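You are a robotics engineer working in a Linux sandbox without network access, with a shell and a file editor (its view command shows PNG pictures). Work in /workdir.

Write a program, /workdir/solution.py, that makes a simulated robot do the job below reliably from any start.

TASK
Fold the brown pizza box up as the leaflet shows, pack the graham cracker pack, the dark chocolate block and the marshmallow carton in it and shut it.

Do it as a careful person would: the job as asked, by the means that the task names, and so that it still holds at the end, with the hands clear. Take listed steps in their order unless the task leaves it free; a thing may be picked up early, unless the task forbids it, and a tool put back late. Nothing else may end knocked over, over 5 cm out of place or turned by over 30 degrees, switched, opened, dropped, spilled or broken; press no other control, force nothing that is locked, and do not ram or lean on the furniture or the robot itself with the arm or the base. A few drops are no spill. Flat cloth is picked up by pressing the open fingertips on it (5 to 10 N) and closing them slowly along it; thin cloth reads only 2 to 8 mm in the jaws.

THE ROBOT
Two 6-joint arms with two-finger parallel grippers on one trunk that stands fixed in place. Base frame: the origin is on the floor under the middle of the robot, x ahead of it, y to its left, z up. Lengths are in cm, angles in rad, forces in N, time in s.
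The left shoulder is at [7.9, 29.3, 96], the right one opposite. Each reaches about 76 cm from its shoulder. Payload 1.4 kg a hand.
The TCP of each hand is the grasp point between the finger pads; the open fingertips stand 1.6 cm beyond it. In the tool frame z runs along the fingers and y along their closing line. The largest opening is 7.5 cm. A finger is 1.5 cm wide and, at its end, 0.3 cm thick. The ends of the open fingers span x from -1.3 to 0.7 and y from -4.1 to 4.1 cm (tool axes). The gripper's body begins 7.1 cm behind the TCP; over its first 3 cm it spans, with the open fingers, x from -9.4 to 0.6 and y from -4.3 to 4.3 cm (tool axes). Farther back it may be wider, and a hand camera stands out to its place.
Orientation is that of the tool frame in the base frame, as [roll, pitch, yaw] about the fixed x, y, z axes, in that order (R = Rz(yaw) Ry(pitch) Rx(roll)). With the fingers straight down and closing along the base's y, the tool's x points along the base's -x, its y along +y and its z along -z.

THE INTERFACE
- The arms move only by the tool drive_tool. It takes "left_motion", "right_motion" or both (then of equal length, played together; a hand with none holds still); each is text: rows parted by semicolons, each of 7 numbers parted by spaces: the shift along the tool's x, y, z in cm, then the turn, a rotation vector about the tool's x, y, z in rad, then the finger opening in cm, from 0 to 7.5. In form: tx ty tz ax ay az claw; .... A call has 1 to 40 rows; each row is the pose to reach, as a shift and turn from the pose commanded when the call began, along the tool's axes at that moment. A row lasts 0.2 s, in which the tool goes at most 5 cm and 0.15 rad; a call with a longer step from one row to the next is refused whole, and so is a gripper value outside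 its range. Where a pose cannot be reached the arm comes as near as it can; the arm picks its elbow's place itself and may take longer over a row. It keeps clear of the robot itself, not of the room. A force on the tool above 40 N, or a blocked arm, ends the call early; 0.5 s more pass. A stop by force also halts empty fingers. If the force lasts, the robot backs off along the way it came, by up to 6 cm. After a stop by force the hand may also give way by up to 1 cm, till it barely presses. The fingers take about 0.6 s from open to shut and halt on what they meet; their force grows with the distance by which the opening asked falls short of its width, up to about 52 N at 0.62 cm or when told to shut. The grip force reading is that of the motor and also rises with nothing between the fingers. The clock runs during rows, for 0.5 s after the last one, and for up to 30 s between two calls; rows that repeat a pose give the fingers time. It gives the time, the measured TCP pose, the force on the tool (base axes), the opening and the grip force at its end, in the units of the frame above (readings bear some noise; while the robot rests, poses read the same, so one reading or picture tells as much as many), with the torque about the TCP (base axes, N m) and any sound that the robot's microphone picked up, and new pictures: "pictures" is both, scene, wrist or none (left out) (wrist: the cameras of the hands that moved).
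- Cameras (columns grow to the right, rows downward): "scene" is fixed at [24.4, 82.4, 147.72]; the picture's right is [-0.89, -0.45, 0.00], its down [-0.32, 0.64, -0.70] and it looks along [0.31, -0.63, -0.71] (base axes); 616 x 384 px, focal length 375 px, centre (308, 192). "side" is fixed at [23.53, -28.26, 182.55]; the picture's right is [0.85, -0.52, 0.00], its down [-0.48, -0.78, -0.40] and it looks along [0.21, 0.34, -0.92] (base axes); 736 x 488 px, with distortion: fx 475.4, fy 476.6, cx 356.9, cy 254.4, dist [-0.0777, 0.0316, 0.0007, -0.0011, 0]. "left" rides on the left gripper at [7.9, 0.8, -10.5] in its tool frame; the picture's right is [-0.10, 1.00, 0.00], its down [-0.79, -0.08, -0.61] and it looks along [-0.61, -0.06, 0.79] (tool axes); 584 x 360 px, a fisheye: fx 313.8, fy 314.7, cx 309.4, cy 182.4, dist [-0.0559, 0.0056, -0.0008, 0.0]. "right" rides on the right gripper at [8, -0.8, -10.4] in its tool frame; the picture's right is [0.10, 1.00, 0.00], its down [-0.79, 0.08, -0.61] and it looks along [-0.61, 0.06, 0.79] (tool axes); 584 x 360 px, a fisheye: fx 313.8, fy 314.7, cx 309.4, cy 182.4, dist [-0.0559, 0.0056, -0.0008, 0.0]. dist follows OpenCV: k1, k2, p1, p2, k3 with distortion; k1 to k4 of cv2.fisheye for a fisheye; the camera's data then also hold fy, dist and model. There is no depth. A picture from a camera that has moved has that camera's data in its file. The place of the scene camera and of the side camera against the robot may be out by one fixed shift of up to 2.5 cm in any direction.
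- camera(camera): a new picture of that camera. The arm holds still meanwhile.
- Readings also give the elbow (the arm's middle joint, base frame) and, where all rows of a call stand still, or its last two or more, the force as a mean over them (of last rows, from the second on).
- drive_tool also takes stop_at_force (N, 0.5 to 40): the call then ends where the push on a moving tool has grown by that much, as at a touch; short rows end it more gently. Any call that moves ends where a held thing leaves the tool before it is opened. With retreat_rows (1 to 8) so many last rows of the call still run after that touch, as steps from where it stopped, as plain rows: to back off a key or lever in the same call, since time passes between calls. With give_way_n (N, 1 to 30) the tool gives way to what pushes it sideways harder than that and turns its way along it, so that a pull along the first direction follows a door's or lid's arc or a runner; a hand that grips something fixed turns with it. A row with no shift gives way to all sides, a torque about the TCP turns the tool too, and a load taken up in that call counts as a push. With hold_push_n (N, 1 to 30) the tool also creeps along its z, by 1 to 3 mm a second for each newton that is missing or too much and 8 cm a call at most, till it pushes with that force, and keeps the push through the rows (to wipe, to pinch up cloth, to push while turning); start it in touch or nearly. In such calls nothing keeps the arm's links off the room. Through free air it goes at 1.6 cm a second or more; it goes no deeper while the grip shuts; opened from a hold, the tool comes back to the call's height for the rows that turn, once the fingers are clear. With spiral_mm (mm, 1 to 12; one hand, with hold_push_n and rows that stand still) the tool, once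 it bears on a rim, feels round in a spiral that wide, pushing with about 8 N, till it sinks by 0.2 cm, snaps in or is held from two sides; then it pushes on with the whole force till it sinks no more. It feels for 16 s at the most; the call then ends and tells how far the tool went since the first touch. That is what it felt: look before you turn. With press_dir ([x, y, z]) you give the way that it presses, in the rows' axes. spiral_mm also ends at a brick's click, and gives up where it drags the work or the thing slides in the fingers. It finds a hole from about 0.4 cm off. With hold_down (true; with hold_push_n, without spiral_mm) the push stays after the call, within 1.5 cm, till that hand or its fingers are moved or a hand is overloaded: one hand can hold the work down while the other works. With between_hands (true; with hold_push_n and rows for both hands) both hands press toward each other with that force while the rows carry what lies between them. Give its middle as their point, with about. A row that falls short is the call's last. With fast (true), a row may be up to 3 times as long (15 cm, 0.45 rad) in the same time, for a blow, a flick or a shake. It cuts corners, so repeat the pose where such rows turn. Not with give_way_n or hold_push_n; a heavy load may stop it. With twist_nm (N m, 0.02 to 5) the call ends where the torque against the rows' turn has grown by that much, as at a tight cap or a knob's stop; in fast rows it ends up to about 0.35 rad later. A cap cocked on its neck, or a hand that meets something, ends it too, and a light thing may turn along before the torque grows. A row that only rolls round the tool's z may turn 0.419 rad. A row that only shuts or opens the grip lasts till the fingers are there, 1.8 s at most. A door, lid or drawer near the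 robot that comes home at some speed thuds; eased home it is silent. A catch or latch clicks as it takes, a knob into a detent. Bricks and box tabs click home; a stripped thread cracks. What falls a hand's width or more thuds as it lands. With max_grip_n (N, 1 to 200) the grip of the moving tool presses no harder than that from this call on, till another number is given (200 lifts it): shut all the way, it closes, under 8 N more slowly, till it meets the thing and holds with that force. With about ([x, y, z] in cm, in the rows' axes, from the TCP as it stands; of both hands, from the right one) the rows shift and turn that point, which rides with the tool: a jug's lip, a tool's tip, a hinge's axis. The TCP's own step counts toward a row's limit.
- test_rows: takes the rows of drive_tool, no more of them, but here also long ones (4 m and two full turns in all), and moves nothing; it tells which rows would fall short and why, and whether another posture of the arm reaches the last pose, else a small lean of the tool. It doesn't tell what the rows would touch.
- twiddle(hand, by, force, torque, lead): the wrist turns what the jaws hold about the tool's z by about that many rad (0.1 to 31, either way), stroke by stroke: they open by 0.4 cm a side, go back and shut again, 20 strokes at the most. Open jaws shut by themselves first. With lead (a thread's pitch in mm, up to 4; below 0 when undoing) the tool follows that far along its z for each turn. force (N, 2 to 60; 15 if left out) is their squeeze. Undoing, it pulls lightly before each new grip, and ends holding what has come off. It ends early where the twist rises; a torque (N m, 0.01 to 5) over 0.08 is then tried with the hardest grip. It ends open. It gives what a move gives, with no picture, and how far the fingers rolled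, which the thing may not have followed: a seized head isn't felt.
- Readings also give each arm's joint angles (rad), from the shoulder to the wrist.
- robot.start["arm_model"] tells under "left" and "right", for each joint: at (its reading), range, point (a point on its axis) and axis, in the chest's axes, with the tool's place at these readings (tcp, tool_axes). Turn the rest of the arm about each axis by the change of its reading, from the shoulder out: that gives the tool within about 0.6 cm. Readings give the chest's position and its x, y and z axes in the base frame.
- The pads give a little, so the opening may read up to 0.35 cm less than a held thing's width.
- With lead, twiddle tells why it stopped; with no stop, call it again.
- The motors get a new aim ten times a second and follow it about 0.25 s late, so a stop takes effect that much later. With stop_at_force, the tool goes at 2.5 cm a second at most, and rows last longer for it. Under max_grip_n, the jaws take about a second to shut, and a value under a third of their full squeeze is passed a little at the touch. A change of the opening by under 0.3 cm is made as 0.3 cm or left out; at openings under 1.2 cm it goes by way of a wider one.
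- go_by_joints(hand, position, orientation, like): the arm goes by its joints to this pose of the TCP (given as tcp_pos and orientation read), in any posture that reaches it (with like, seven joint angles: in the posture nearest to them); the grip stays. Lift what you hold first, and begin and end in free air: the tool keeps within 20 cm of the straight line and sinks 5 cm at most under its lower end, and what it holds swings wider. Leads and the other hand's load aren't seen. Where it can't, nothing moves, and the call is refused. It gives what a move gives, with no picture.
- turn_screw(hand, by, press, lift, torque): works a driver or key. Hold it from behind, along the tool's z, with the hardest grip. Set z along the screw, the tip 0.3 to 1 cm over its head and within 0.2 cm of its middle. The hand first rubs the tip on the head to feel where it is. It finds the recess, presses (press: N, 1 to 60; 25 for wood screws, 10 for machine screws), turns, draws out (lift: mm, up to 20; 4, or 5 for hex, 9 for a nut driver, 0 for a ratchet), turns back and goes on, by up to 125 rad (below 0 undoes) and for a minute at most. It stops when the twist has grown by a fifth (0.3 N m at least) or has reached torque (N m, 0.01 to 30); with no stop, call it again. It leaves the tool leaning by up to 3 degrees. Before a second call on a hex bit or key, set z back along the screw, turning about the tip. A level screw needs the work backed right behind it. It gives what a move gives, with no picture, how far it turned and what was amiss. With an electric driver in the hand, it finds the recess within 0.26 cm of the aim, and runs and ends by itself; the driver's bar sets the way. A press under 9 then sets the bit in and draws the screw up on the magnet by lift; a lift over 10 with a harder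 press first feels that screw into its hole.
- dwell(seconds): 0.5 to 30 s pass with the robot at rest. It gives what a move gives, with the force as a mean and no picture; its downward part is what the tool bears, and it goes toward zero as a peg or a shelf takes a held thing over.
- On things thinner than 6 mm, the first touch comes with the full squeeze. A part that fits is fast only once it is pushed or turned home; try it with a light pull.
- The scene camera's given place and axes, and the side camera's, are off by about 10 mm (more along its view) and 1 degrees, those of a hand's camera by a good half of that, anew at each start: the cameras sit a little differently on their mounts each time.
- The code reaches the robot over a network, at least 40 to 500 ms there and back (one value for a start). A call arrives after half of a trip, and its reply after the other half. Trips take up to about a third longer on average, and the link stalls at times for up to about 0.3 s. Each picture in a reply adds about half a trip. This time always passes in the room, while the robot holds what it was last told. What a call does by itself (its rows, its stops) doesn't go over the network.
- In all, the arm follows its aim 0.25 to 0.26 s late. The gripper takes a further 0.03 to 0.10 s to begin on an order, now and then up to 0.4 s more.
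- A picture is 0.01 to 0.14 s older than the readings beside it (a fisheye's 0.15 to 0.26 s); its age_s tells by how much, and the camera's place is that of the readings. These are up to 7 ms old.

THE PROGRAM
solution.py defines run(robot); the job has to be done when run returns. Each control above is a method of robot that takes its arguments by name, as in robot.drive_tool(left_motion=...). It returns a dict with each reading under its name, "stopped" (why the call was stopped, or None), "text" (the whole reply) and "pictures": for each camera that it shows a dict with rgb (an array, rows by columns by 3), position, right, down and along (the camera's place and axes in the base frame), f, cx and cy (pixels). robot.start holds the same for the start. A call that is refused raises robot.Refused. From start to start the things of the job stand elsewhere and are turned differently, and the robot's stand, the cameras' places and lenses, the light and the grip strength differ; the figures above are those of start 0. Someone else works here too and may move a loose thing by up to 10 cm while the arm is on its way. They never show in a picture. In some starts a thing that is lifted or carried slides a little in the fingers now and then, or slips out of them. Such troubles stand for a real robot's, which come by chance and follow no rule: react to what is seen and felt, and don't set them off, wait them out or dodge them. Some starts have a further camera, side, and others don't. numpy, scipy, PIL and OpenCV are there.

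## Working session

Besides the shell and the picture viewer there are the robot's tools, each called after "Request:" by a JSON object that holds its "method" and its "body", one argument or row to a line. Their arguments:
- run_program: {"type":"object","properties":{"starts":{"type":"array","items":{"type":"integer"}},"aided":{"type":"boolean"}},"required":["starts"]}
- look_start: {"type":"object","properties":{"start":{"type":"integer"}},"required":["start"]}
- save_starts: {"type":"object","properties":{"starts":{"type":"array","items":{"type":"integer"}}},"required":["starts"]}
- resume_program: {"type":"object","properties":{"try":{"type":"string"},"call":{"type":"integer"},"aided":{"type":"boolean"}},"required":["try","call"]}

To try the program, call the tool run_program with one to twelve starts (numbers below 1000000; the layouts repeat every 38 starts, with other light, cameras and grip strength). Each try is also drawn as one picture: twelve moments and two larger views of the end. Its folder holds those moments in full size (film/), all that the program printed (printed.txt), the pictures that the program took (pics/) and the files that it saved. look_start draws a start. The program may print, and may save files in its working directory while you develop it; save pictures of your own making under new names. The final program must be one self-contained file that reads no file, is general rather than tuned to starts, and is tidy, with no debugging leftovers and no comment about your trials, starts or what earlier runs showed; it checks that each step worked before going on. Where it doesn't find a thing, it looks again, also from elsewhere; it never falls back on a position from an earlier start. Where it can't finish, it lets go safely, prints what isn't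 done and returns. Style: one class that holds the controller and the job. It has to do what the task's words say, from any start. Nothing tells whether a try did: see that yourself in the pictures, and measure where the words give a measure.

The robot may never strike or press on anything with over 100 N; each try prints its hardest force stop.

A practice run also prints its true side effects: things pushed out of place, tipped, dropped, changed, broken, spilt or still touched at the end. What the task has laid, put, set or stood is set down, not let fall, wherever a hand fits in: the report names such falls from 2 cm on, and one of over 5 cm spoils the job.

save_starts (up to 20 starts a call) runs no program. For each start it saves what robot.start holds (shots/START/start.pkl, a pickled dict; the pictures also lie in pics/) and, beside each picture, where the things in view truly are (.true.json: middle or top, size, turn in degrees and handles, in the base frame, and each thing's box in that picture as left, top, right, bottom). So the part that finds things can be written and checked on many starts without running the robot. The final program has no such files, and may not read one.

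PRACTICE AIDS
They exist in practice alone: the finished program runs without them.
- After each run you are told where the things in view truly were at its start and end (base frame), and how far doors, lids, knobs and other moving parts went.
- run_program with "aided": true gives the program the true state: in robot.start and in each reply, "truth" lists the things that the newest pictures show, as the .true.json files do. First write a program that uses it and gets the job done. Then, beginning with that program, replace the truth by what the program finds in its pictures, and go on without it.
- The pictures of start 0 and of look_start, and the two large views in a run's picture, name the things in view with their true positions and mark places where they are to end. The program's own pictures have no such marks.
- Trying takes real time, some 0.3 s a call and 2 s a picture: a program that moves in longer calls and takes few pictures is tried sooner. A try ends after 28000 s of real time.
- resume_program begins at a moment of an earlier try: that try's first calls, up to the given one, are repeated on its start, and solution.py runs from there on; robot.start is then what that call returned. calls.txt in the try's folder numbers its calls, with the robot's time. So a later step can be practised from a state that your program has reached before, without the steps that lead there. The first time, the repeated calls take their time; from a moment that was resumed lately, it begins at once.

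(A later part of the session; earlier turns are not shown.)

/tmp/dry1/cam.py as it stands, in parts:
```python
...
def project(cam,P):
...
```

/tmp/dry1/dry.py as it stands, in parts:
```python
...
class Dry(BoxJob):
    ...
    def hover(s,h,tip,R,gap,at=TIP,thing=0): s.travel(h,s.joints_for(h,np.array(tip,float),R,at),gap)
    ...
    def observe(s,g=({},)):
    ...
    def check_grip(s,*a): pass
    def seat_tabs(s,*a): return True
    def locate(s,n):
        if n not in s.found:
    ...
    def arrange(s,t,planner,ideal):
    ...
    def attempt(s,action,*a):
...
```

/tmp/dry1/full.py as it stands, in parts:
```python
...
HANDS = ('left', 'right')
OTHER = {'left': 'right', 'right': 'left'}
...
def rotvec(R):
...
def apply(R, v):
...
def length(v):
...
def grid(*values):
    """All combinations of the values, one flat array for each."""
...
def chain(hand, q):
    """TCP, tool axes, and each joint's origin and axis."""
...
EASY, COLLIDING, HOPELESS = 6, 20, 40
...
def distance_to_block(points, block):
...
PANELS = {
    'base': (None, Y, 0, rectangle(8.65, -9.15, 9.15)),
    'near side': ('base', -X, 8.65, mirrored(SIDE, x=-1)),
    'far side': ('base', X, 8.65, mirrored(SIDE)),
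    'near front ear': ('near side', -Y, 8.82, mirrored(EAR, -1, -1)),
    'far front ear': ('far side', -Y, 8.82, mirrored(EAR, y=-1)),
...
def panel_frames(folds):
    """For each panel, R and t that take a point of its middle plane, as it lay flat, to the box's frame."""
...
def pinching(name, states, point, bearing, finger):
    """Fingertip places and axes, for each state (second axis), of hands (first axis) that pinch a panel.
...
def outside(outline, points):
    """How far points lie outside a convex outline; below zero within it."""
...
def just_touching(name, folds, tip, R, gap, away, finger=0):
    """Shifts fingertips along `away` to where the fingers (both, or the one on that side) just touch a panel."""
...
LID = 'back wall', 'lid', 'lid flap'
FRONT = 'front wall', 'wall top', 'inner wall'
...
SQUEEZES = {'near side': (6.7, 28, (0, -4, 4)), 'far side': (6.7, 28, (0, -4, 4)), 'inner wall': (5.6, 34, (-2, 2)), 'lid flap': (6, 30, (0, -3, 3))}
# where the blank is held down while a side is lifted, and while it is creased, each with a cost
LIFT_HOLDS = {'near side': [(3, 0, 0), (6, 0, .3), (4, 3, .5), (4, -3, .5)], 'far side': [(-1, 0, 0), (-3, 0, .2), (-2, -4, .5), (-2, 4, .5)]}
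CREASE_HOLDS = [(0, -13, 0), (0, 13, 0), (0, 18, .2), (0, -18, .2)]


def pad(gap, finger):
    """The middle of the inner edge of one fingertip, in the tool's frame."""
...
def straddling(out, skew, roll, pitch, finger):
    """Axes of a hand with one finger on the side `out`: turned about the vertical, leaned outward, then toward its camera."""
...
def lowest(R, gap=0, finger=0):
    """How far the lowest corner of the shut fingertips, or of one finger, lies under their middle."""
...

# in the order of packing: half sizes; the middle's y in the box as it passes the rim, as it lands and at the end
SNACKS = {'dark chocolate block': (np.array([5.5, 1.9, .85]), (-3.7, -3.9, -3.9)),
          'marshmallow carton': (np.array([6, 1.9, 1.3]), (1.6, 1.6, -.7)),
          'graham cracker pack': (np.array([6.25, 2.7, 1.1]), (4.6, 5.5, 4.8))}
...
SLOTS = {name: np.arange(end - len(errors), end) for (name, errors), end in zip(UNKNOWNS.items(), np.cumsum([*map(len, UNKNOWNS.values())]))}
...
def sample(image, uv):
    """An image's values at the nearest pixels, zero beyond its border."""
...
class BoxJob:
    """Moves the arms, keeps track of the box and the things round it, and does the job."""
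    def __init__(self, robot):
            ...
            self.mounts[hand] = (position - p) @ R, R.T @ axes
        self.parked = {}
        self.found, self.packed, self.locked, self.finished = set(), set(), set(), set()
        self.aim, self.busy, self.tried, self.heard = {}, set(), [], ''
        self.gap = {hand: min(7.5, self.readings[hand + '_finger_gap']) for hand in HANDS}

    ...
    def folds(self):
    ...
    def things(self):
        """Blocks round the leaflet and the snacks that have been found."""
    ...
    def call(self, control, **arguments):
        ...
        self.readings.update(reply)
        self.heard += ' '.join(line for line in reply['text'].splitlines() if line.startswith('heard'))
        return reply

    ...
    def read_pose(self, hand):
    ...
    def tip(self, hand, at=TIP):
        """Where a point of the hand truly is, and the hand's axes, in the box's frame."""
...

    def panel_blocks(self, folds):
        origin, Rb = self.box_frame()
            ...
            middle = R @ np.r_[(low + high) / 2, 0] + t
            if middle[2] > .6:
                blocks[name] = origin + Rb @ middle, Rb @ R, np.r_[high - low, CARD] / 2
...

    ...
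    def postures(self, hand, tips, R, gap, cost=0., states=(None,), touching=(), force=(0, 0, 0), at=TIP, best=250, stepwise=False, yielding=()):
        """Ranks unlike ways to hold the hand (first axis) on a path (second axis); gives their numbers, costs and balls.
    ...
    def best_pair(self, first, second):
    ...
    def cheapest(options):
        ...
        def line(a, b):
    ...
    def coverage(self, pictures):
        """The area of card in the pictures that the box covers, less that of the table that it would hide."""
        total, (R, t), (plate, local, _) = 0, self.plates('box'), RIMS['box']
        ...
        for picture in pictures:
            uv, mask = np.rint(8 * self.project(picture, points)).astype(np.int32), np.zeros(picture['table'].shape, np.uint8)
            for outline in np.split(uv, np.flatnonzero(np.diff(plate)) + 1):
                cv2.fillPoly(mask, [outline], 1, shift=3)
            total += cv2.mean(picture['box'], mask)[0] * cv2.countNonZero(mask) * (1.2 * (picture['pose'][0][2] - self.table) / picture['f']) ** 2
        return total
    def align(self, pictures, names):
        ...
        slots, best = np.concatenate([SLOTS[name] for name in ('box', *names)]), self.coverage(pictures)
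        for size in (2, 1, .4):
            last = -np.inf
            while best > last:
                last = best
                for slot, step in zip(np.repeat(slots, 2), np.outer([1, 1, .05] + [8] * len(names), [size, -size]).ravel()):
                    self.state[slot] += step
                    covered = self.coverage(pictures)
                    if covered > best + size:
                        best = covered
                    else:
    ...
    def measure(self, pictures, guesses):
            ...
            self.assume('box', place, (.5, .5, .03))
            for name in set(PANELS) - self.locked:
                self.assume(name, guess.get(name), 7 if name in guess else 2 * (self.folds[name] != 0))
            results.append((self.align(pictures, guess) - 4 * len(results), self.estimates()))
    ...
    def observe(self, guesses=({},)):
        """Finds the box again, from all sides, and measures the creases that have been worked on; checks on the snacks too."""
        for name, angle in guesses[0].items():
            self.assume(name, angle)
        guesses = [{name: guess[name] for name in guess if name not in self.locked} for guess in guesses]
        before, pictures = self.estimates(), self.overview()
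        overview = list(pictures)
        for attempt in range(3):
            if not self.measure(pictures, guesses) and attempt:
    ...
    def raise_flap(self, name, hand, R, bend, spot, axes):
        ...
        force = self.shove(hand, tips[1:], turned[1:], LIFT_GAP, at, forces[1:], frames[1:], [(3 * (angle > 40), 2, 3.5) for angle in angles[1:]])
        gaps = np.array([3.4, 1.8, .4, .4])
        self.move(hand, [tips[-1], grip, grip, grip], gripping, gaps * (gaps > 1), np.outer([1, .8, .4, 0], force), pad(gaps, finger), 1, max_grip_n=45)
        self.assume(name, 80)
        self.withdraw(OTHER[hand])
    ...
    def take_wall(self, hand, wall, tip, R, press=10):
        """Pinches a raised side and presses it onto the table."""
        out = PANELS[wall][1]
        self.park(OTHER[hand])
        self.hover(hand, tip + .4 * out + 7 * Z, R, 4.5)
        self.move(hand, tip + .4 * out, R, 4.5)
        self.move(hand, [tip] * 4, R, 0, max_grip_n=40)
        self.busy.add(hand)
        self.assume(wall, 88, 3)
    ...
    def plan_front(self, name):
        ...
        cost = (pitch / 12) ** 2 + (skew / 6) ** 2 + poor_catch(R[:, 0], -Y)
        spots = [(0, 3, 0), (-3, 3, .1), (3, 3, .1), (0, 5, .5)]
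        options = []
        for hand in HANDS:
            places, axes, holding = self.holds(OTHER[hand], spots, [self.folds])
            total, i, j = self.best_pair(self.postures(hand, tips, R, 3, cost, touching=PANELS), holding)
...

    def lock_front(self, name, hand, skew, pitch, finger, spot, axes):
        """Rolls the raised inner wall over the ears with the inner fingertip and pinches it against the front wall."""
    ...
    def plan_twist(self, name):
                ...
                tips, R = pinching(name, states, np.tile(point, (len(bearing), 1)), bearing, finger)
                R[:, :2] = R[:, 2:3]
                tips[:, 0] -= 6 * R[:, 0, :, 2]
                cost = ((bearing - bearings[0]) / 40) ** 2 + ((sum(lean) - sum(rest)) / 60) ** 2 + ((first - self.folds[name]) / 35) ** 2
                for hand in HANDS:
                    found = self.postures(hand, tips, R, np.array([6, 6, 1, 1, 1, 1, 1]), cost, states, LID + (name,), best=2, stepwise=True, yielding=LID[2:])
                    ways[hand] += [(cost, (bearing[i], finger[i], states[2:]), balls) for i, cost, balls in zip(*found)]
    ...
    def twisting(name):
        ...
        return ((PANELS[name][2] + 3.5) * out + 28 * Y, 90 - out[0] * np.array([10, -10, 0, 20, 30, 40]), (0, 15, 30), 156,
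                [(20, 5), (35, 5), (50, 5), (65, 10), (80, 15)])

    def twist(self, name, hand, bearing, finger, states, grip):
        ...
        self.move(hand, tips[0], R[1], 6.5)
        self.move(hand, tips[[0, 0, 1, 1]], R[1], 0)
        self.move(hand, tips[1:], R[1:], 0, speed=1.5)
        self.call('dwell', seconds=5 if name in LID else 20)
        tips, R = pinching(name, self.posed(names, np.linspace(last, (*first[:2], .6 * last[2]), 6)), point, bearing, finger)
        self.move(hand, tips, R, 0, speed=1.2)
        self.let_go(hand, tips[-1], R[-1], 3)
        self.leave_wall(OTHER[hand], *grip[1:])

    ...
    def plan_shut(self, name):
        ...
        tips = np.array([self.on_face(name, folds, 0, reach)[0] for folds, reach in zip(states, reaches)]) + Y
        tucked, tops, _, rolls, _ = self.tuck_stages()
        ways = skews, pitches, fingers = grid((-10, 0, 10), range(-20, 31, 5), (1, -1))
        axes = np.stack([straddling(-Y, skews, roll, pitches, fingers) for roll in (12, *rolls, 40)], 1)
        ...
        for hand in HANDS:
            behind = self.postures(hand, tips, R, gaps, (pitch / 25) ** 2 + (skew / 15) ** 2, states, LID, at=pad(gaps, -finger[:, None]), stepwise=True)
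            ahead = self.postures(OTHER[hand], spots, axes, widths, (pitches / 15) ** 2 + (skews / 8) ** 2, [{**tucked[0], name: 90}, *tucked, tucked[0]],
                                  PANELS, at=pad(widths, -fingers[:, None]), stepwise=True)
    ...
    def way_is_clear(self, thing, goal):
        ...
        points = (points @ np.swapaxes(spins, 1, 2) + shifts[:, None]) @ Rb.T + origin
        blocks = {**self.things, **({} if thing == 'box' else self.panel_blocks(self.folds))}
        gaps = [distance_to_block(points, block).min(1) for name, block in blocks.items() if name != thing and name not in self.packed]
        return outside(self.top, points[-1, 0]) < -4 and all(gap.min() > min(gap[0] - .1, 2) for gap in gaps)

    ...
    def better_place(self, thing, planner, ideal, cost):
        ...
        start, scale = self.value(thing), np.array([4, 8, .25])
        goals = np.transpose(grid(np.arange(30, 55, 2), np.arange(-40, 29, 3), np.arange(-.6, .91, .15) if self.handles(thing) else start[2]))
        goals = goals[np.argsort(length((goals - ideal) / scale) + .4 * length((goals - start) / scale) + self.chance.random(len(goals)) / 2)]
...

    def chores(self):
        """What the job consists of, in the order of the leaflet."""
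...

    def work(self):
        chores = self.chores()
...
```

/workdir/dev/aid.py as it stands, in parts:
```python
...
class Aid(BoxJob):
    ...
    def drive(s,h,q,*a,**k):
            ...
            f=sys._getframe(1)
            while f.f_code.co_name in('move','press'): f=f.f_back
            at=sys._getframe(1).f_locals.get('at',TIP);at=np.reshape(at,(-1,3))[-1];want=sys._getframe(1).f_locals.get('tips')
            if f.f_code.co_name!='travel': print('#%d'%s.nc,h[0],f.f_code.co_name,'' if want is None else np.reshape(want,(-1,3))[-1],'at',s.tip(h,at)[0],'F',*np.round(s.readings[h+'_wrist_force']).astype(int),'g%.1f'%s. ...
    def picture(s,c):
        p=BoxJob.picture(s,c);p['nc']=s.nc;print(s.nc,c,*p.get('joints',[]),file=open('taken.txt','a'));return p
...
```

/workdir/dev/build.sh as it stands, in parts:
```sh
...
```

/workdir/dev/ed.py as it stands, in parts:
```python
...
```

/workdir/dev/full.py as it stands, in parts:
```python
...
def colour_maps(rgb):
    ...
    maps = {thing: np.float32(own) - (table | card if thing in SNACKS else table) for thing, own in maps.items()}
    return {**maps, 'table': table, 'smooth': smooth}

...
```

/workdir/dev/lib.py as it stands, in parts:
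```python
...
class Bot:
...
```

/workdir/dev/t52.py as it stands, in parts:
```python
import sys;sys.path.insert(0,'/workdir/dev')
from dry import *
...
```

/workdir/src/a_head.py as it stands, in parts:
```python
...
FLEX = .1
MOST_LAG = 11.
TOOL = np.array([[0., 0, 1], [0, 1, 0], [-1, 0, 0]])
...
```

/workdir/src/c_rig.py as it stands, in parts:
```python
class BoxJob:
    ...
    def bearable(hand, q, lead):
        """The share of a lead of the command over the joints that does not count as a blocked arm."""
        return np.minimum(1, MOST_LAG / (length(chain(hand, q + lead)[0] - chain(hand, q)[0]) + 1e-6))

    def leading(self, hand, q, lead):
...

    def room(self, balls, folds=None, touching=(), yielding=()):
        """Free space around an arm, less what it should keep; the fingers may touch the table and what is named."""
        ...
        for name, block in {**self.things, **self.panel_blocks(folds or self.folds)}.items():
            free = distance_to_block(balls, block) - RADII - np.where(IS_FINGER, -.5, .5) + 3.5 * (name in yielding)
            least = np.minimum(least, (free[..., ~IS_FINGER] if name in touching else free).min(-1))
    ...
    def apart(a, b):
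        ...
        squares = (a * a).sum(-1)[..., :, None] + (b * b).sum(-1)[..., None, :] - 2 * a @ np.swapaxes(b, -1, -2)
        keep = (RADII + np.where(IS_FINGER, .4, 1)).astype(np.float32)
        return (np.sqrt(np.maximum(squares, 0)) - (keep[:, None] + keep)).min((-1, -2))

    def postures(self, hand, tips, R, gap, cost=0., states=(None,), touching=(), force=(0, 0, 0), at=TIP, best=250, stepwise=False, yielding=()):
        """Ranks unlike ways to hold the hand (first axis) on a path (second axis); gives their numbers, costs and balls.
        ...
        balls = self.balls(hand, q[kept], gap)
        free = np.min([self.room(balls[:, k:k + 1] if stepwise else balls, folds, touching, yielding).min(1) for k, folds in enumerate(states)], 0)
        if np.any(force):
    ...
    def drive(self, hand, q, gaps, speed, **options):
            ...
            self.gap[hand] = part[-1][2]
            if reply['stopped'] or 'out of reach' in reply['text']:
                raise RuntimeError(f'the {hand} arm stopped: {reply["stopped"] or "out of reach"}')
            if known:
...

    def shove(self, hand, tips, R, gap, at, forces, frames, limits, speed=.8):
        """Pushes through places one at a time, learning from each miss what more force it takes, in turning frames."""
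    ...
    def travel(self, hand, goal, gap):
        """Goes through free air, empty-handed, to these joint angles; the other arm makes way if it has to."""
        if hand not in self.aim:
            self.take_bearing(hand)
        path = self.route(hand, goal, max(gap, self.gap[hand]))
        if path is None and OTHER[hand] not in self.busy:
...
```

```bash
cd /workdir; cat > dev/e20.py <<'E'
import sys;sys.path.insert(0,'/workdir/dev')
from ed import *
sub('a_head','MOST_LAG = 11.','MOST_LAG, MOST_TWIST = 11., .32')
sub('c_rig',
"""        return np.minimum(1, MOST_LAG / (length(chain(hand, q + lead)[0] - chain(hand, q)[0]) + 1e-6))
""","""        (p, R), (aim, axes) = chain(hand, q)[:2], chain(hand, q + lead)[:2]
        return 1 / np.maximum(1, np.maximum(length(aim - p) / MOST_LAG, length(axes - R).max(-1) / MOST_TWIST))
""",
"""            if reply['stopped'] or 'out of reach' in reply['text']:
""","""            if reply['stopped']:
                self.aim.clear()
            if reply['stopped'] or 'out of reach' in reply['text']:
""",
"""        if hand not in self.aim:
            self.take_bearing(hand)
""","""        if hand not in self.aim or length(self.aim[hand][0] - self.read_pose(hand)[0]) > 3:
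            self.take_bearing(hand)
""",
"keep = (RADII + np.where(IS_FINGER, .4, 1)).astype(np.float32)","keep = np.float32(RADII + np.repeat([.4, 1, 2.4], [len(FINGERS), len(PALM), len(LINKS)]))",
"def room(self, balls, folds=None, touching=(), yielding=()):","def room(self, balls, folds=None, touching=()):",
" + 3.5 * (name in yielding)","",
", stepwise=False, yielding=()):",", stepwise=False):",
"folds, touching, yielding).min(1)","folds, touching).min(1)",
"""    def shove(self""","""    def pinch(self, hand, tips, R, gaps=0, force=(0, 0, 0), finger=0):
        \"\"\"Shuts the fingers on card, by way of these openings of the finger on that side, and feels if it is there.\"\"\"
        gaps = np.broadcast_to(gaps, len(tips))
        self.move(hand, tips, R, gaps * (gaps > 1), force, pad(gaps, finger), 1, max_grip_n=45)
        if self.readings[hand + '_finger_gap'] < .08:
            raise RuntimeError(f'the {hand} fingers have missed the card')

    def shove(self""")
sub('b_view',"""    return {**maps, 'table': table, 'smooth': smooth}""",
"""    steps = np.minimum(1, cv2.morphologyEx(np.log(light + 6), cv2.MORPH_GRADIENT, np.ones((3, 3))) / .22)
    return {**maps, 'table': table, 'smooth': smooth, 'edges': steps * cv2.dilate(np.uint8(card), np.ones((3, 3)))}""")
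E
python3 dev/e20.py; grep -n "max_grip_n" runs/075_start2/calls.txt | head -3 | cut -c1-300; grep -h "take_wall\|twist\|raise_" runs/075_start*/moves.txt | grep -o "g0\.[0-9]" | sort | uniq -c; bash dev/last.sh 075_start2 moves 386 426
```

```text
     62 g0.0
     45 g0.2
     11 g0.3
      1 g0.4
      1 g0.8
#388 l glance 110 [0 -0.1 0.1] e[0.6 0.2 0.6] nbe+12 fbe+7 wt-10 iw+9
#389 l hold_down [0 3 0] at [0 2.9 0.3] F -1 2 4 g0.0 | 37.2 16.3 y-1 t0
#390 l hold_down [0 2.9 0.4] at [-0.1 2.8 0.3] F 2 0 26 g0.0 | 37.2 16.4 y-1 t0
#392 r glance 64 [0 -0.1 -0 ] e[0.7 0.1 0.6] nbe+12 fbe+7 wt-9 iw+10 gcp[-2.5 -5.7]0
#393 r lock_front [0 -16.6 7.2] at [-0.1 -16.5 7.2] F 1 -2 -2 g7.0 | 
#394 r shove [0 -7.9 9.3] at [-0.1 -8.8 8.5] F -1 -3 0 g7.0 | ns=86 nfe=90 ffe=90 fw=89 wt=3 iw=12
#395 r shove [0 -5.7 8.3] at [-0.1 -7.3 7.5] F 0 -6 7 g7.0 | nfe=91 ffe=91 fw=90 wt=25 iw=25
#396 r shove [0 -5.1 7.4] at [-0 -6.4 6.3] F -2 -5 6 g7.0 | nfe=94 ffe=94 fw=91 wt=60
#397 r shove [0 -5.1 6.4] at [0 -6.3 5.6] F 0 -4 10 g7.0 | ns=88 fs=88 nfe=95 ffe=95 wt=77 iw=26
#398 r lock_front [0 -5.3 5.2] at [0.1 -6.2 4.5] F 0 0 7 g4.9 | ns=90 fs=90 nfe=90 ffe=91 fw=89 wt=97 iw=29
#399 r lock_front [0 -6 4.1] at [0.1 -6.2 3.6] F -1 0 6 g4.0 | ffe=90 iw=42
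#400 r lock_front [0 -9.3 1 ] at [-0.2 -9.1 0.9] F -1 -1 3 g3.1 | iw=57
#401 r lock_front [0 -9.3 1 ] at [-0.3 -9.3 0.7] F 4 4 2 g2.9 | fw=90 wt=93 iw=67
#402 r lock_front [0 -9.3 1 ] at [-0.2 -9.2 0.7] F 0 -2 -1 g0.9 | 37.3 16.4 y0 t0 wt=68 iw=112
#403 r lock_front [0 -9.3 1 ] at [-0.1 -9.2 0.6] F 3 4 -2 g0.8 | wt=65 iw=115
#404 r seat_tabs [0 -8.8 0.8] at [-0.1 -8.6 0.6] F 2 4 0 g0.9 | wt=66 iw=114
#405 r seat_tabs [0 -8.8 2 ] at [-0.1 -8.8 0.5] F -2 -1 -11 g0.9 | 
#406 r seat_tabs [0 -8.8 0.6] at [-0 -8.6 0.7] F 0 1 9 g0.9 | wt=78 iw=103
#407 r seat_tabs [0 -8.8 0.8] at [-0 -8.7 0.6] F 3 3 -1 g0.9 | iw=102
#408 r seat_tabs [0 -8.8 2 ] at [-0.1 -8.7 0.6] F 1 2 -10 g0.9 | 37.2 16.4 y0 t1 fs=89 iw=103 bw=1
#409 r seat_tabs [0 -8.8 0.6] at [-0 -8.6 0.7] F 2 2 10 g0.9 | 37.2 16.4 y0 t0 wt=79 iw=101 bw=0
#410 r seat_tabs [0 -8.8 0.8] at [-0.1 -8.7 0.6] F 1 3 -1 g0.9 | 
#411 r seat_tabs [0 -8.8 2 ] at [-0.2 -8.7 0.6] F -1 -1 -11 g0.9 | 37.2 16.4 y0 t1 iw=102 bw=1
#412 r seat_tabs [0 -8.8 0.6] at [-0 -8.6 0.8] F 0 2 8 g0.9 | 37.2 16.4 y0 t0 iw=101 bw=0
#413 r seat_tabs [0 -8.8 0.8] at [-0.1 -8.7 0.6] F -1 -1 1 g0.9 | 
#414 r seat_tabs [0 -8.8 2 ] at [-0.2 -8.7 0.6] F 8 11 -13 g0.9 | 
#415 r seat_tabs [0 -8.8 0.6] at [0 -8.6 0.8] F 2 3 10 g0.9 | wt=80
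#416 r lock_front [0 -8.8 10 ] at [-0.2 -9 9.4] F -6 -6 -2 g4.0 | wt=79 iw=100
#417 l withdraw [-0.1 3 9 ] at [-0.3 2.9 8.5] F 0 0 -4 g0.0 | 
#426 seen e[0.4 0.3 -0.4] nfe-4 nbe+12 fbe+7 wt-7 [344, 249, 344, 250, 209, 255, 24, 29, 49, 34, -58, -58, 52, 0] | 
#426 fold_ear nbe c4 l t=1191/1672
```

```bash
cd /workdir; cat > dev/e21.py <<'E'
import sys;sys.path.insert(0,'/workdir/dev')
from ed import *
sub('d_see',
'''        """The area of card in the pictures that the box covers, less that of the table that it would hide."""''',
'''        """The area of card in the pictures that the box covers, less the table that it would hide, and the edges that its rims meet."""''',
"""            uv, mask = np.rint(8 * self.project(picture, points)).astype(np.int32), np.zeros(picture['table'].shape, np.uint8)
            for outline in np.split(uv, np.flatnonzero(np.diff(plate)) + 1):
                cv2.fillPoly(mask, [outline], 1, shift=3)
""","""            uv, mask = self.project(picture, points), np.zeros(picture['table'].shape, np.uint8)
            for outline in np.split(np.rint(8 * uv).astype(np.int32), np.flatnonzero(np.diff(plate)) + 1):
                cv2.fillPoly(mask, [outline], 1, shift=3)
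            total += (sample(picture['edges'], uv) - .4) @ np.clip(2 * (points[:, 2] - self.table - 1.5), 0, 2)
""",
"""        for size in (2, 1, .4):
            last = -np.inf
""","""        for size in (2, 1, .4):
            for slot in slots[3:] if size > .5 else ():
                first = self.state[slot]
                for angle in first + np.arange(-24, 25, 6):
                    kept, self.state[slot] = self.state[slot], angle
                    covered = self.coverage(pictures)
                    best, self.state[slot] = (covered, angle) if covered > best + 4 else (best, kept)
            last = -np.inf
""",
"7 if name in guess else","4 if name in guess else")
sub('e_fold',
"""        gaps = np.array([3.4, 1.8, .4, .4])
        self.move(hand, [tips[-1], grip, grip, grip], gripping, gaps * (gaps > 1), np.outer([1, .8, .4, 0], force), pad(gaps, finger), 1, max_grip_n=45)
""","""        self.pinch(hand, [tips[-1] - .4 * Z, grip, grip, grip], gripping, (3.4, 1.8, .4, .4), np.outer([1, .8, .4, 0], force * [1, 1, 0] - Z), finger)
""",
"""        out = PANELS[wall][1]
        self.park(OTHER[hand])
        self.hover(hand, tip + .4 * out + 7 * Z, R, 4.5)
        self.move(hand, tip + .4 * out, R, 4.5)
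        self.move(hand, [tip] * 4, R, 0, max_grip_n=40)
""","""        astride = tip + (.3 + 4 * np.cos(np.radians(self.folds[wall]))) * PANELS[wall][1]
        self.park(OTHER[hand])
        self.hover(hand, astride + 7 * Z, R, 4.5)
        self.move(hand, astride, R, 4.5)
        self.pinch(hand, [tip] * 3, R)
""")
sub('c_rig',"""        self.heard += ' '.join(line for line in reply['text'].splitlines() if line.startswith('heard'))
""","""        if self.folds['front wall'] > 25 and any(line.startswith('heard') and 'click' in line for line in reply['text'].splitlines()):
            self.locked = {'front wall': 90, 'wall top': 84, 'inner wall': 96, 'near front ear': 90, 'far front ear': 90}
            for name, angle in self.locked.items():
                self.assume(name, angle)
""",
"""        self.parked = {}
        self.found, self.packed, self.locked, self.finished = set(), set(), set(), set()
        self.aim, self.busy, self.tried, self.heard = {}, set(), [], ''
""","""        self.found, self.packed, self.finished, self.locked = set(), set(), set(), {}
        self.parked, self.aim, self.busy, self.tried = {}, {}, set(), []
""")
sub('d_see',"for name in set(PANELS) - self.locked:","for name in PANELS.keys() - self.locked.keys():",
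"""        for name, angle in guesses[0].items():
            self.assume(name, angle)
        guesses = [{name: guess[name] for name in guess if name not in self.locked} for guess in guesses]
""","""        guesses = [{name: guess[name] for name in guess if name not in self.locked} for guess in guesses]
        for name, angle in guesses[0].items():
            self.assume(name, angle)
""")
cut('g_front','    def lock_front(',None,'''    def lock_stages(self):
        """States of the inner wall as it is rolled in: the inner fingertip's places, the wall's frames, the pushes, the rolls and openings."""
        first = [self.folds[crease] for crease in FRONT]
        # the three creases, the fingertip's distance from the last one, the hand's roll, the push along and across the inner wall
        stages = np.array([(first[0] - 15, *first[1:], 4, 35, 0, 0), (*first, 4, 35, 0, 0), (75, 25, 34, 4, 35, -.5, 1.5), (87, 30, 37, 4, 35, -1.5, 3),
                           (88, 36, 43, 4, 35, -1.5, 4), (88, 42, 50, 3.8, 35, -1, 5), (88, 50, 60, 3.6, 35, 0, 6), (88, 60, 70, 3.4, 32, 0, 7)], float)
        states = self.posed(FRONT, stages)
        Rp, tp = map(np.array, zip(*(panel_frames(folds)['inner wall'] for folds in states)))
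        tips, frames = tp - (15.34 + stages[:, 3:4]) * Rp[..., 1], Rp @ np.array([-Y, X, Z]).T
        return states, tips, frames, apply(frames, stages[:, [5, 5, 6]] * [1, 0, 1]), stages[:, 4], np.array([7] * 6 + [4.9, 4])

    def plan_lock(self, name):
        """Chooses the hands and postures for rolling the inner wall in; gives the cost and the choice."""
        states, tips, _, _, rolls, gaps = self.lock_stages()
        skew, pitch, finger = grid((-10, 0, 10), range(-15, 31, 5), (1, -1))
        R = np.stack([straddling(-Y, skew, roll, pitch, finger) for roll in (rolls[0], *rolls[1::2], -5, 0)], 1)
        tips, gaps = np.r_[[tips[0] + 3 * (Z - Y)], tips[1::2], [(0, -7, .8), (0, -7, 10)]], np.r_[7, gaps[1::2], 3, 4]
        options = []
        for hand in HANDS:
            places, axes, holding = self.holds(OTHER[hand], FRONT_HOLDS, states[3::3])
            rolling = self.postures(hand, tips, R, gaps, (pitch / 12) ** 2 + (skew / 6) ** 2, [self.folds, *states[1::2], *states[-1:] * 2], PANELS,
                                    at=pad(gaps, -finger[:, None]), stepwise=True)
            total, i, j = self.best_pair(rolling, holding)
            if i is not None:
                options.append((total, hand, skew[i], pitch[i], finger[i], places[j], axes[j]))
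        return self.cheapest(options)

    def lock_front(self, name, hand, skew, pitch, finger, spot, axes):
        """Rolls the raised inner wall over the ears with the inner fingertip, pinches it against the front wall and rubs it down."""
        states, tips, frames, forces, rolls, gaps = self.lock_stages()
        R, at = straddling(-Y, skew, rolls, pitch, finger), pad(7, -finger)
        tips = np.array([just_touching(name, folds, tip, A, 5, -frame[:, 2], -finger) for folds, tip, A, frame in zip(states, tips, R, frames)])
        self.hold_down(OTHER[hand], spot, axes)
        self.hover(hand, tips[0] + 3 * (Z - Y), R[0], 7, at)
        self.move(hand, tips[:2], R[:2], 7, at=at, speed=1.5)
        self.shove(hand, tips[2:6], R[2:6], 7, at, forces[2:6], frames[2:6], [(2, 1, 3)] * 4)
        for k in (6, 7):
            self.move(hand, [tips[k]] * 2, R[k], gaps[k], (forces[k, 2] - 3) * Z, pad(gaps[k], -finger), .8)
        for roll, gap, lift in ((12, 3.2, -5), (-5, 3, -4), (-5, 0, 0), (0, 0, 0)):
            R = straddling(-Y, skew, roll, pitch, finger)
            self.move(hand, [(0, -9.35, 1)] * 3, R, gap, lift * Z, pad(max(gap, 1.2), finger), .8)
        for height in (1, 2.6, 2.6):
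            if not self.locked:
                self.move(hand, [(0, -8.8, height)] * 2, R, 1.3 * (height > 1), speed=.6)
                self.move(hand, [(0, -8.8, height)] * 4, R, 0, max_grip_n=5)
                self.move(hand, [(0, -8.8, z) for z in (height, height, .8, .8)], R, 0, np.outer([4, 8, 8, 11], -Z), speed=.25)
        self.move(hand, [(0, -8.8, 1), (0, -8.8, 1), (0, -8.8, 10)], R, [1.3, 4, 4], speed=1, max_grip_n=200)
        self.withdraw(OTHER[hand])

    def plan_seat(self, name):
        """Chooses the hand and posture for pressing on the front wall's top; gives the cost and the choice."""
        skew, roll, pitch, finger = grid((-20, 0, 20), range(-30, 31, 10), (-6, 0, 6), (1, -1))
        R, cost = straddling(X, skew, roll, pitch, finger), (skew / 20) ** 2 + (roll / 25) ** 2 + (pitch / 5) ** 2
        options = []
        for hand in HANDS:
            numbers, costs, _ = self.postures(hand, [(0, -8.7, 12), (0, -8.7, 5.8)], R, 0, cost, touching=PANELS, force=np.outer([0, -22], Z), best=1)
            options += [(cost, hand, R[i]) for i, cost in zip(numbers, costs)]
        return self.cheapest(options)

    def seat_tabs(self, name, hand, R):
        """Presses on the front wall's top, harder and harder, till the tabs click into their slots."""
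        top = np.array([0, -8.7, 5.8 + lowest(R)])
        self.park(OTHER[hand])
        self.hover(hand, top + 6 * Z, R, 0)
        self.move(hand, top + Z, R, 0)
        for force in (4, 10, 16, 22):
            if not self.locked and self.tip(hand)[0][2] > 5:
                self.move(hand, [top] * 2, R, 0, -force * Z, speed=.6)
        self.move(hand, [top, top + 6 * Z], R, 0, speed=1.5)
''')
sub('g_front',"""        spots = [(0, 3, 0), (-3, 3, .1), (3, 3, .1), (0, 5, .5)]
""","","self.holds(OTHER[hand], spots, [self.folds])","self.holds(OTHER[hand], FRONT_HOLDS, [self.folds])")
sub('a_head',"""(0, 18, .2), (0, -18, .2)]
""","""(0, 18, .2), (0, -18, .2)]
FRONT_HOLDS = [(0, 3, 0), (-3, 3, .1), (3, 3, .1), (0, 5, .5)]
""","# where the blank is held down while a side is lifted, and while it is creased, each with a cost","# where the blank is held down while a side is lifted, while it is creased and while the front is folded, each with a cost")
sub('h_lid',
"""        gaps = np.array([3.4, 1.8, .4, .4])
        self.move(hand, tips[[0] * 4], R[0], gaps * (gaps > 1), at=pad(gaps, finger), speed=1, max_grip_n=45)
""","""        self.pinch(hand, tips[[0] * 4], R[0], (3.4, 1.8, .4, .4), finger=finger)
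""",
"""                R[:, :2] = R[:, 2:3]
""","""                R[:, :2] = R[:, 2:3]
                pushed = [{**folds, 'lid flap': -35} if name not in LID and folds[name] > 100 else folds for folds in states]
""",
"cost, states, LID + (name,), best=2, stepwise=True, yielding=LID[2:])","cost, pushed, LID + (name,), best=2, stepwise=True)",
"[(20, 5), (35, 5), (50, 5), (65, 10), (80, 15)]","[(35, 5), (50, 5), (65, 10), (80, 15)]",
"""        self.move(hand, tips[[0, 0, 1, 1]], R[1], 0)
""","""        self.pinch(hand, tips[[0, 0, 1]], R[1])
""",
"""        tips, R = pinching(name, self.posed(names, np.linspace(last, (*first[:2], .6 * last[2]), 6)), point, bearing, finger)
        self.move(hand, tips, R, 0, speed=1.2)
        self.let_go(hand, tips[-1], R[-1], 3)
""","""        rest = 1 + round(11 * max(0, .6 * last[2] - first[2]) / (last[2] - first[2]))
        self.move(hand, tips[:rest - 1:-1], R[:rest - 1:-1], 0, speed=1.2)
        self.let_go(hand, tips[rest], R[rest], 3)
""")
sub('j_shut',"""            behind = self.postures(hand, tips, R, gaps, (pitch / 25) ** 2 + (skew / 15) ** 2, states, LID, at=pad(gaps, -finger[:, None]), stepwise=True)
""","""            behind = self.postures(hand, path, R[:, order], gaps[order], (pitch / 25) ** 2 + (skew / 15) ** 2, states[:1] + states, LID,
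                                   at=pad(gaps[order], -finger[:, None]), stepwise=True)
""",
"""        tucked, tops, _, rolls, _ = self.tuck_stages()
""","""        order = np.r_[0, :len(states)]
        path = np.tile(tips[order], (len(R), 1, 1))
        path[:, 0] += 1.5 * Y - 6 * R[:, 0, :, 2]
        tucked, tops, _, rolls, _ = self.tuck_stages()
""")
cut('k_job',"    def chores(self)","    def work(",'''    def lock(self, *steps):
        """Folds the front wall by these steps, and presses it down till its tabs are heard to click."""
        for _ in range(4):
            self.fold(*steps)
            if not self.locked:
                self.attempt(self.seat_tabs, 'wall top', *self.arrange('box', lambda: self.plan_seat('wall top'), STATION))
                self.observe([{name: self.folds[name] for name in FRONT}, steps[-2][2]])
            if self.locked:
                return
        print('The tabs of the inner wall were not heard to click.')

    def plan_stow(self, name):
        """The cost of a snack's place: for packing it from there, and for lying where the box is to be folded."""
        place, (middle, R, half) = self.box, self.things[name]
        self.state[SLOTS['box']] = PACKING_STATION
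        cost = self.plan_pack(name)[0]
        self.state[SLOTS['box']] = place
        return min(cost, HOPELESS) + 10 * (distance_to_block(middle + np.outer([-1, 0, 1], half[0] * R[:, 0]), WORK_ROOM).min() < half[1]),

    def stow(self):
        for name in sorted(SNACKS, key=lambda name: self.value(name)[1]):
            with suppress(RuntimeError):
                self.arrange(name, lambda: self.plan_stow(name), (38, -26, self.value(name)[2]))

    def chores(self):
        """What the job consists of, in the order of the leaflet."""

        def start(name):
            return name, 7, {name: 15}, self.plan_start, self.start_flap, STATION

        def lift(side):
            return start(side), (side, 58, {side: 74}, self.plan_raise, self.raise_flap, STATION)

        def crease(side):
            ears = {name: -14 for name in PANELS if PANELS[name][0] == side}
            return *lift(side), (side, 83, {side: 88, **ears}, self.plan_crease, self.crease, STATION)

        def ear(name):
            return f'folding the {name}', self.fold, (name, 70, {name: 88, PANELS[name][0]: 88}, self.plan_ear, self.fold_ear, STATION)

        def twist(name, least, angle, ideal):
            return f'folding the {name}', self.fold, (name, least, {**dict(zip(LID, (32, 4, -6))), name: angle}, self.plan_twist, self.twist, ideal)

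        return [('finding the things', self.survey),
                ('making room', self.stow),
                *((f'raising the {side}', self.fold, *lift(side)) for side in LIFT_HOLDS),
                *((f'creasing the {side}', self.fold, *crease(side)) for side in LIFT_HOLDS),
                ('loosening the inner wall', self.fold, start('inner wall')),
                ear('near front ear'), ear('far front ear'),
                ('locking the front wall', self.lock, start('inner wall'),
                 ('front wall', 30, dict(zip(FRONT, (46, 8, 16))), self.plan_front, self.roll_front, STATION),
                 ('inner wall', 80, dict(zip(FRONT, (90, 80, 98))), self.plan_lock, self.lock_front, STATION)),
                ear('near back ear'), ear('far back ear'),
                ('raising the back wall', self.fold, start('lid flap'), ('back wall', 22, dict(zip(LID, (37, 9, 2))), self.plan_lid, self.raise_lid, STATION)),
                twist('near wing', 83, 90, (44, 8, .1)), twist('far wing', 83, 90, (45, 7, .6)), twist('lid flap', 50, 66, (44, 8, .2)),
                ('setting the box to be packed', self.arrange, 'box', lambda: self.plan_shut('lid'), PACKING_STATION),
                *((f'packing the {name}', self.pack_snack, name) for name in SNACKS),
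                ('shutting the lid', self.fold, ('lid', 86, dict(zip(LID, (89, 92, 87))), self.plan_shut, self.shut_lid, PACKING_STATION))]

''')
sub('a_head',"""# in the order of packing""","""# places of the box at which both hands work well, and the room that they need there
STATION, PACKING_STATION = (41, 8, 0), (43, 7, .1)
WORK_ROOM = np.array([41, 10, 74]), np.eye(3), np.array([14, 24, 20])
# in the order of packing""")
sub('k_job',"""        blocks = {**self.things, **({} if thing == 'box' else self.panel_blocks(self.folds))}
""","""        blocks = {**self.things, **({} if thing == 'box' else self.panel_blocks(self.folds, 0))}
""","""        return outside(self.top, points[-1, 0]) < -4 and""","""        return outside(self.top, points[-1, 0]) < (-4 if thing == 'box' else -8) and""",
"np.arange(-40, 29, 3)","np.arange(-43, 29, 3)")
sub('c_rig',"def panel_blocks(self, folds):","def panel_blocks(self, folds, above=.6):","if middle[2] > .6:","if middle[2] > above:")
E
python3 dev/e21.py; bash dev/build.sh; python3 - <<'E'
import re
s=open('/workdir/dev/dry.py').read()
s=s.replace("    def seat_tabs(s,*a): return True\n","    def seat_tabs(s,*a): BoxJob.seat_tabs(s,*a);s.locked={'front wall':90}\n    def pinch(s,h,tips,R,gaps=0,force=0,finger=0): s.move(h,tips,R,0)\n")
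open('/workdir/dev/dry.py','w').write(s)
s=open('/workdir/dev/aid.py').read()
s=s.replace("'g%.1f'%s.readings[h+'_finger_gap'],","'g%.2f'%s.readings[h+'_finger_gap'],s.lag(h),").replace("in('move','press')","in('move','press','pinch')")
s=s.replace("    def picture(s,c):","""    def lag(s,h):
        if h not in s.aim: return ''
        p,R=s.read_pose(h);d=length(p-s.aim[h][0]);return 'L%.0f/%.2f'%(d,length(rotvec(R.T@s.aim[h][1]))) if d>7 else ''
    def picture(s,c):""")
open('/workdir/dev/aid.py','w').write(s)
E
cat > dev/dryall.sh <<'E'
cd /workdir; export OMP_NUM_THREADS=1; echo "$@" | tr ' ' '\n' | xargs -P 2 -n 1 python3 dev/dry.py
E
time bash dev/dryall.sh 0 3 5 10 14 16 24 35 4 31
```

```text
0 62s @53,23,0.5 [gcp44,-21>38,-28,2.0] [>42,8,0.5] [>42,11,0.0] raise:fs=9 [>42,14,0.2] [>46,8,0.6] [>44,8,0.3]
3 75s @51,20,0.2 [dcb44,-13>38,-28,0.0] [mc60,-6>40,-22,3.1] [>48,11,0.2] raise:ns=10 [>42,11,0.3] [>44,5,0.3] raise:fs=7 [>44,8,0.2] [>42,14,0.0] [>42,14,0.2] [>44,8,0.6] [>44,8,0.2]
Giving up, as the hands cannot get at the box. Not done: raising the near side, raising the far side, creasing the near side, creasing the far side, loosening the inner wall, folding the near front ear, folding the far front ear, locking the front wall, folding the near back ear, folding the far back ear, raising the back wall, folding the near wing, folding the far wing, folding the lid flap, setting the box to be packed, packing the dark chocolate block, packing the marshmallow carton, packing the graham cracker pack, shutting the lid.
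10 24s @45,19,0.5
Giving up, as the hands cannot get at the box. Not done: raising the near side, raising the far side, creasing the near side, creasing the far side, loosening the inner wall, folding the near front ear, folding the far front ear, locking the front wall, folding the near back ear, folding the far back ear, raising the back wall, folding the near wing, folding the far wing, folding the lid flap, setting the box to be packed, packing the dark chocolate block, packing the marshmallow carton, packing the graham cracker pack, shutting the lid.
14 29s @52,26,0.6 [mc41,-16>38,-28,-2.8] [dcb54,-6>40,-19,0.4]
5 97s @48,19,-0.2 [mc50,-20>44,-28,-1.2] [>48,20,-0.2] [>40,23,-0.2] raise:ns=10 raise:fs=11 [>44,23,0.0] [>40,23,0.0] [>38,23,-0.1] [>40,14,0.0] [>46,11,0.0] [>40,11,0.0] [>44,20,0.3] [>42,14,0.6] [>42,14,0.5] [>42,5,0.2]
16 65s @45,21,-0.1 [mc54,-14>50,-28,-1.6] [dcb43,-13>40,-19,2.6] [>40,8,-0.1] raise:fs=8 [>42,8,0.0] [>42,14,0.2] [>44,8,0.6] [>44,8,0.2]
24 71s @46,25,0.6 [gcp45,-7>38,-28,1.3] [>36,14,0.6] [>40,11,-0.1] [>42,14,0.2] [>46,8,0.6] [>44,8,0.2] pack:dcb=38
Giving up, as the hands cannot get at the dark chocolate block. Not done: packing the dark chocolate block, packing the marshmallow carton, packing the graham cracker pack, shutting the lid.
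35 51s @42,20,-0.0 [gcp44,-22>38,-28,1.5] [>40,8,-0.0] [>42,8,-0.1] raise:fs=7 [>42,14,0.2] [>44,8,0.6] [>44,8,0.3]
4 85s @52,11,0.4 [gcp43,-15>44,-28,-1.7] [>42,8,0.4] [>40,11,-0.1] [>44,8,-0.1] [>44,5,0.2] [>40,8,0.0] twist:nW=28 [>44,8,0.6] [>44,8,0.3]
31 80s @31,20,0.4 [mc47,-10>40,-28,-1.6] [>38,23,0.4] [>36,23,0.4] raise:ns=13 raise:fs=9 [>40,23,0.2] roll_:fw=7 [>40,14,0.0] [>42,14,0.2] [>44,14,0.6] [>42,8,0.3]
real	5m27.039s
user	9m48.625s
sys	0m47.199s
```

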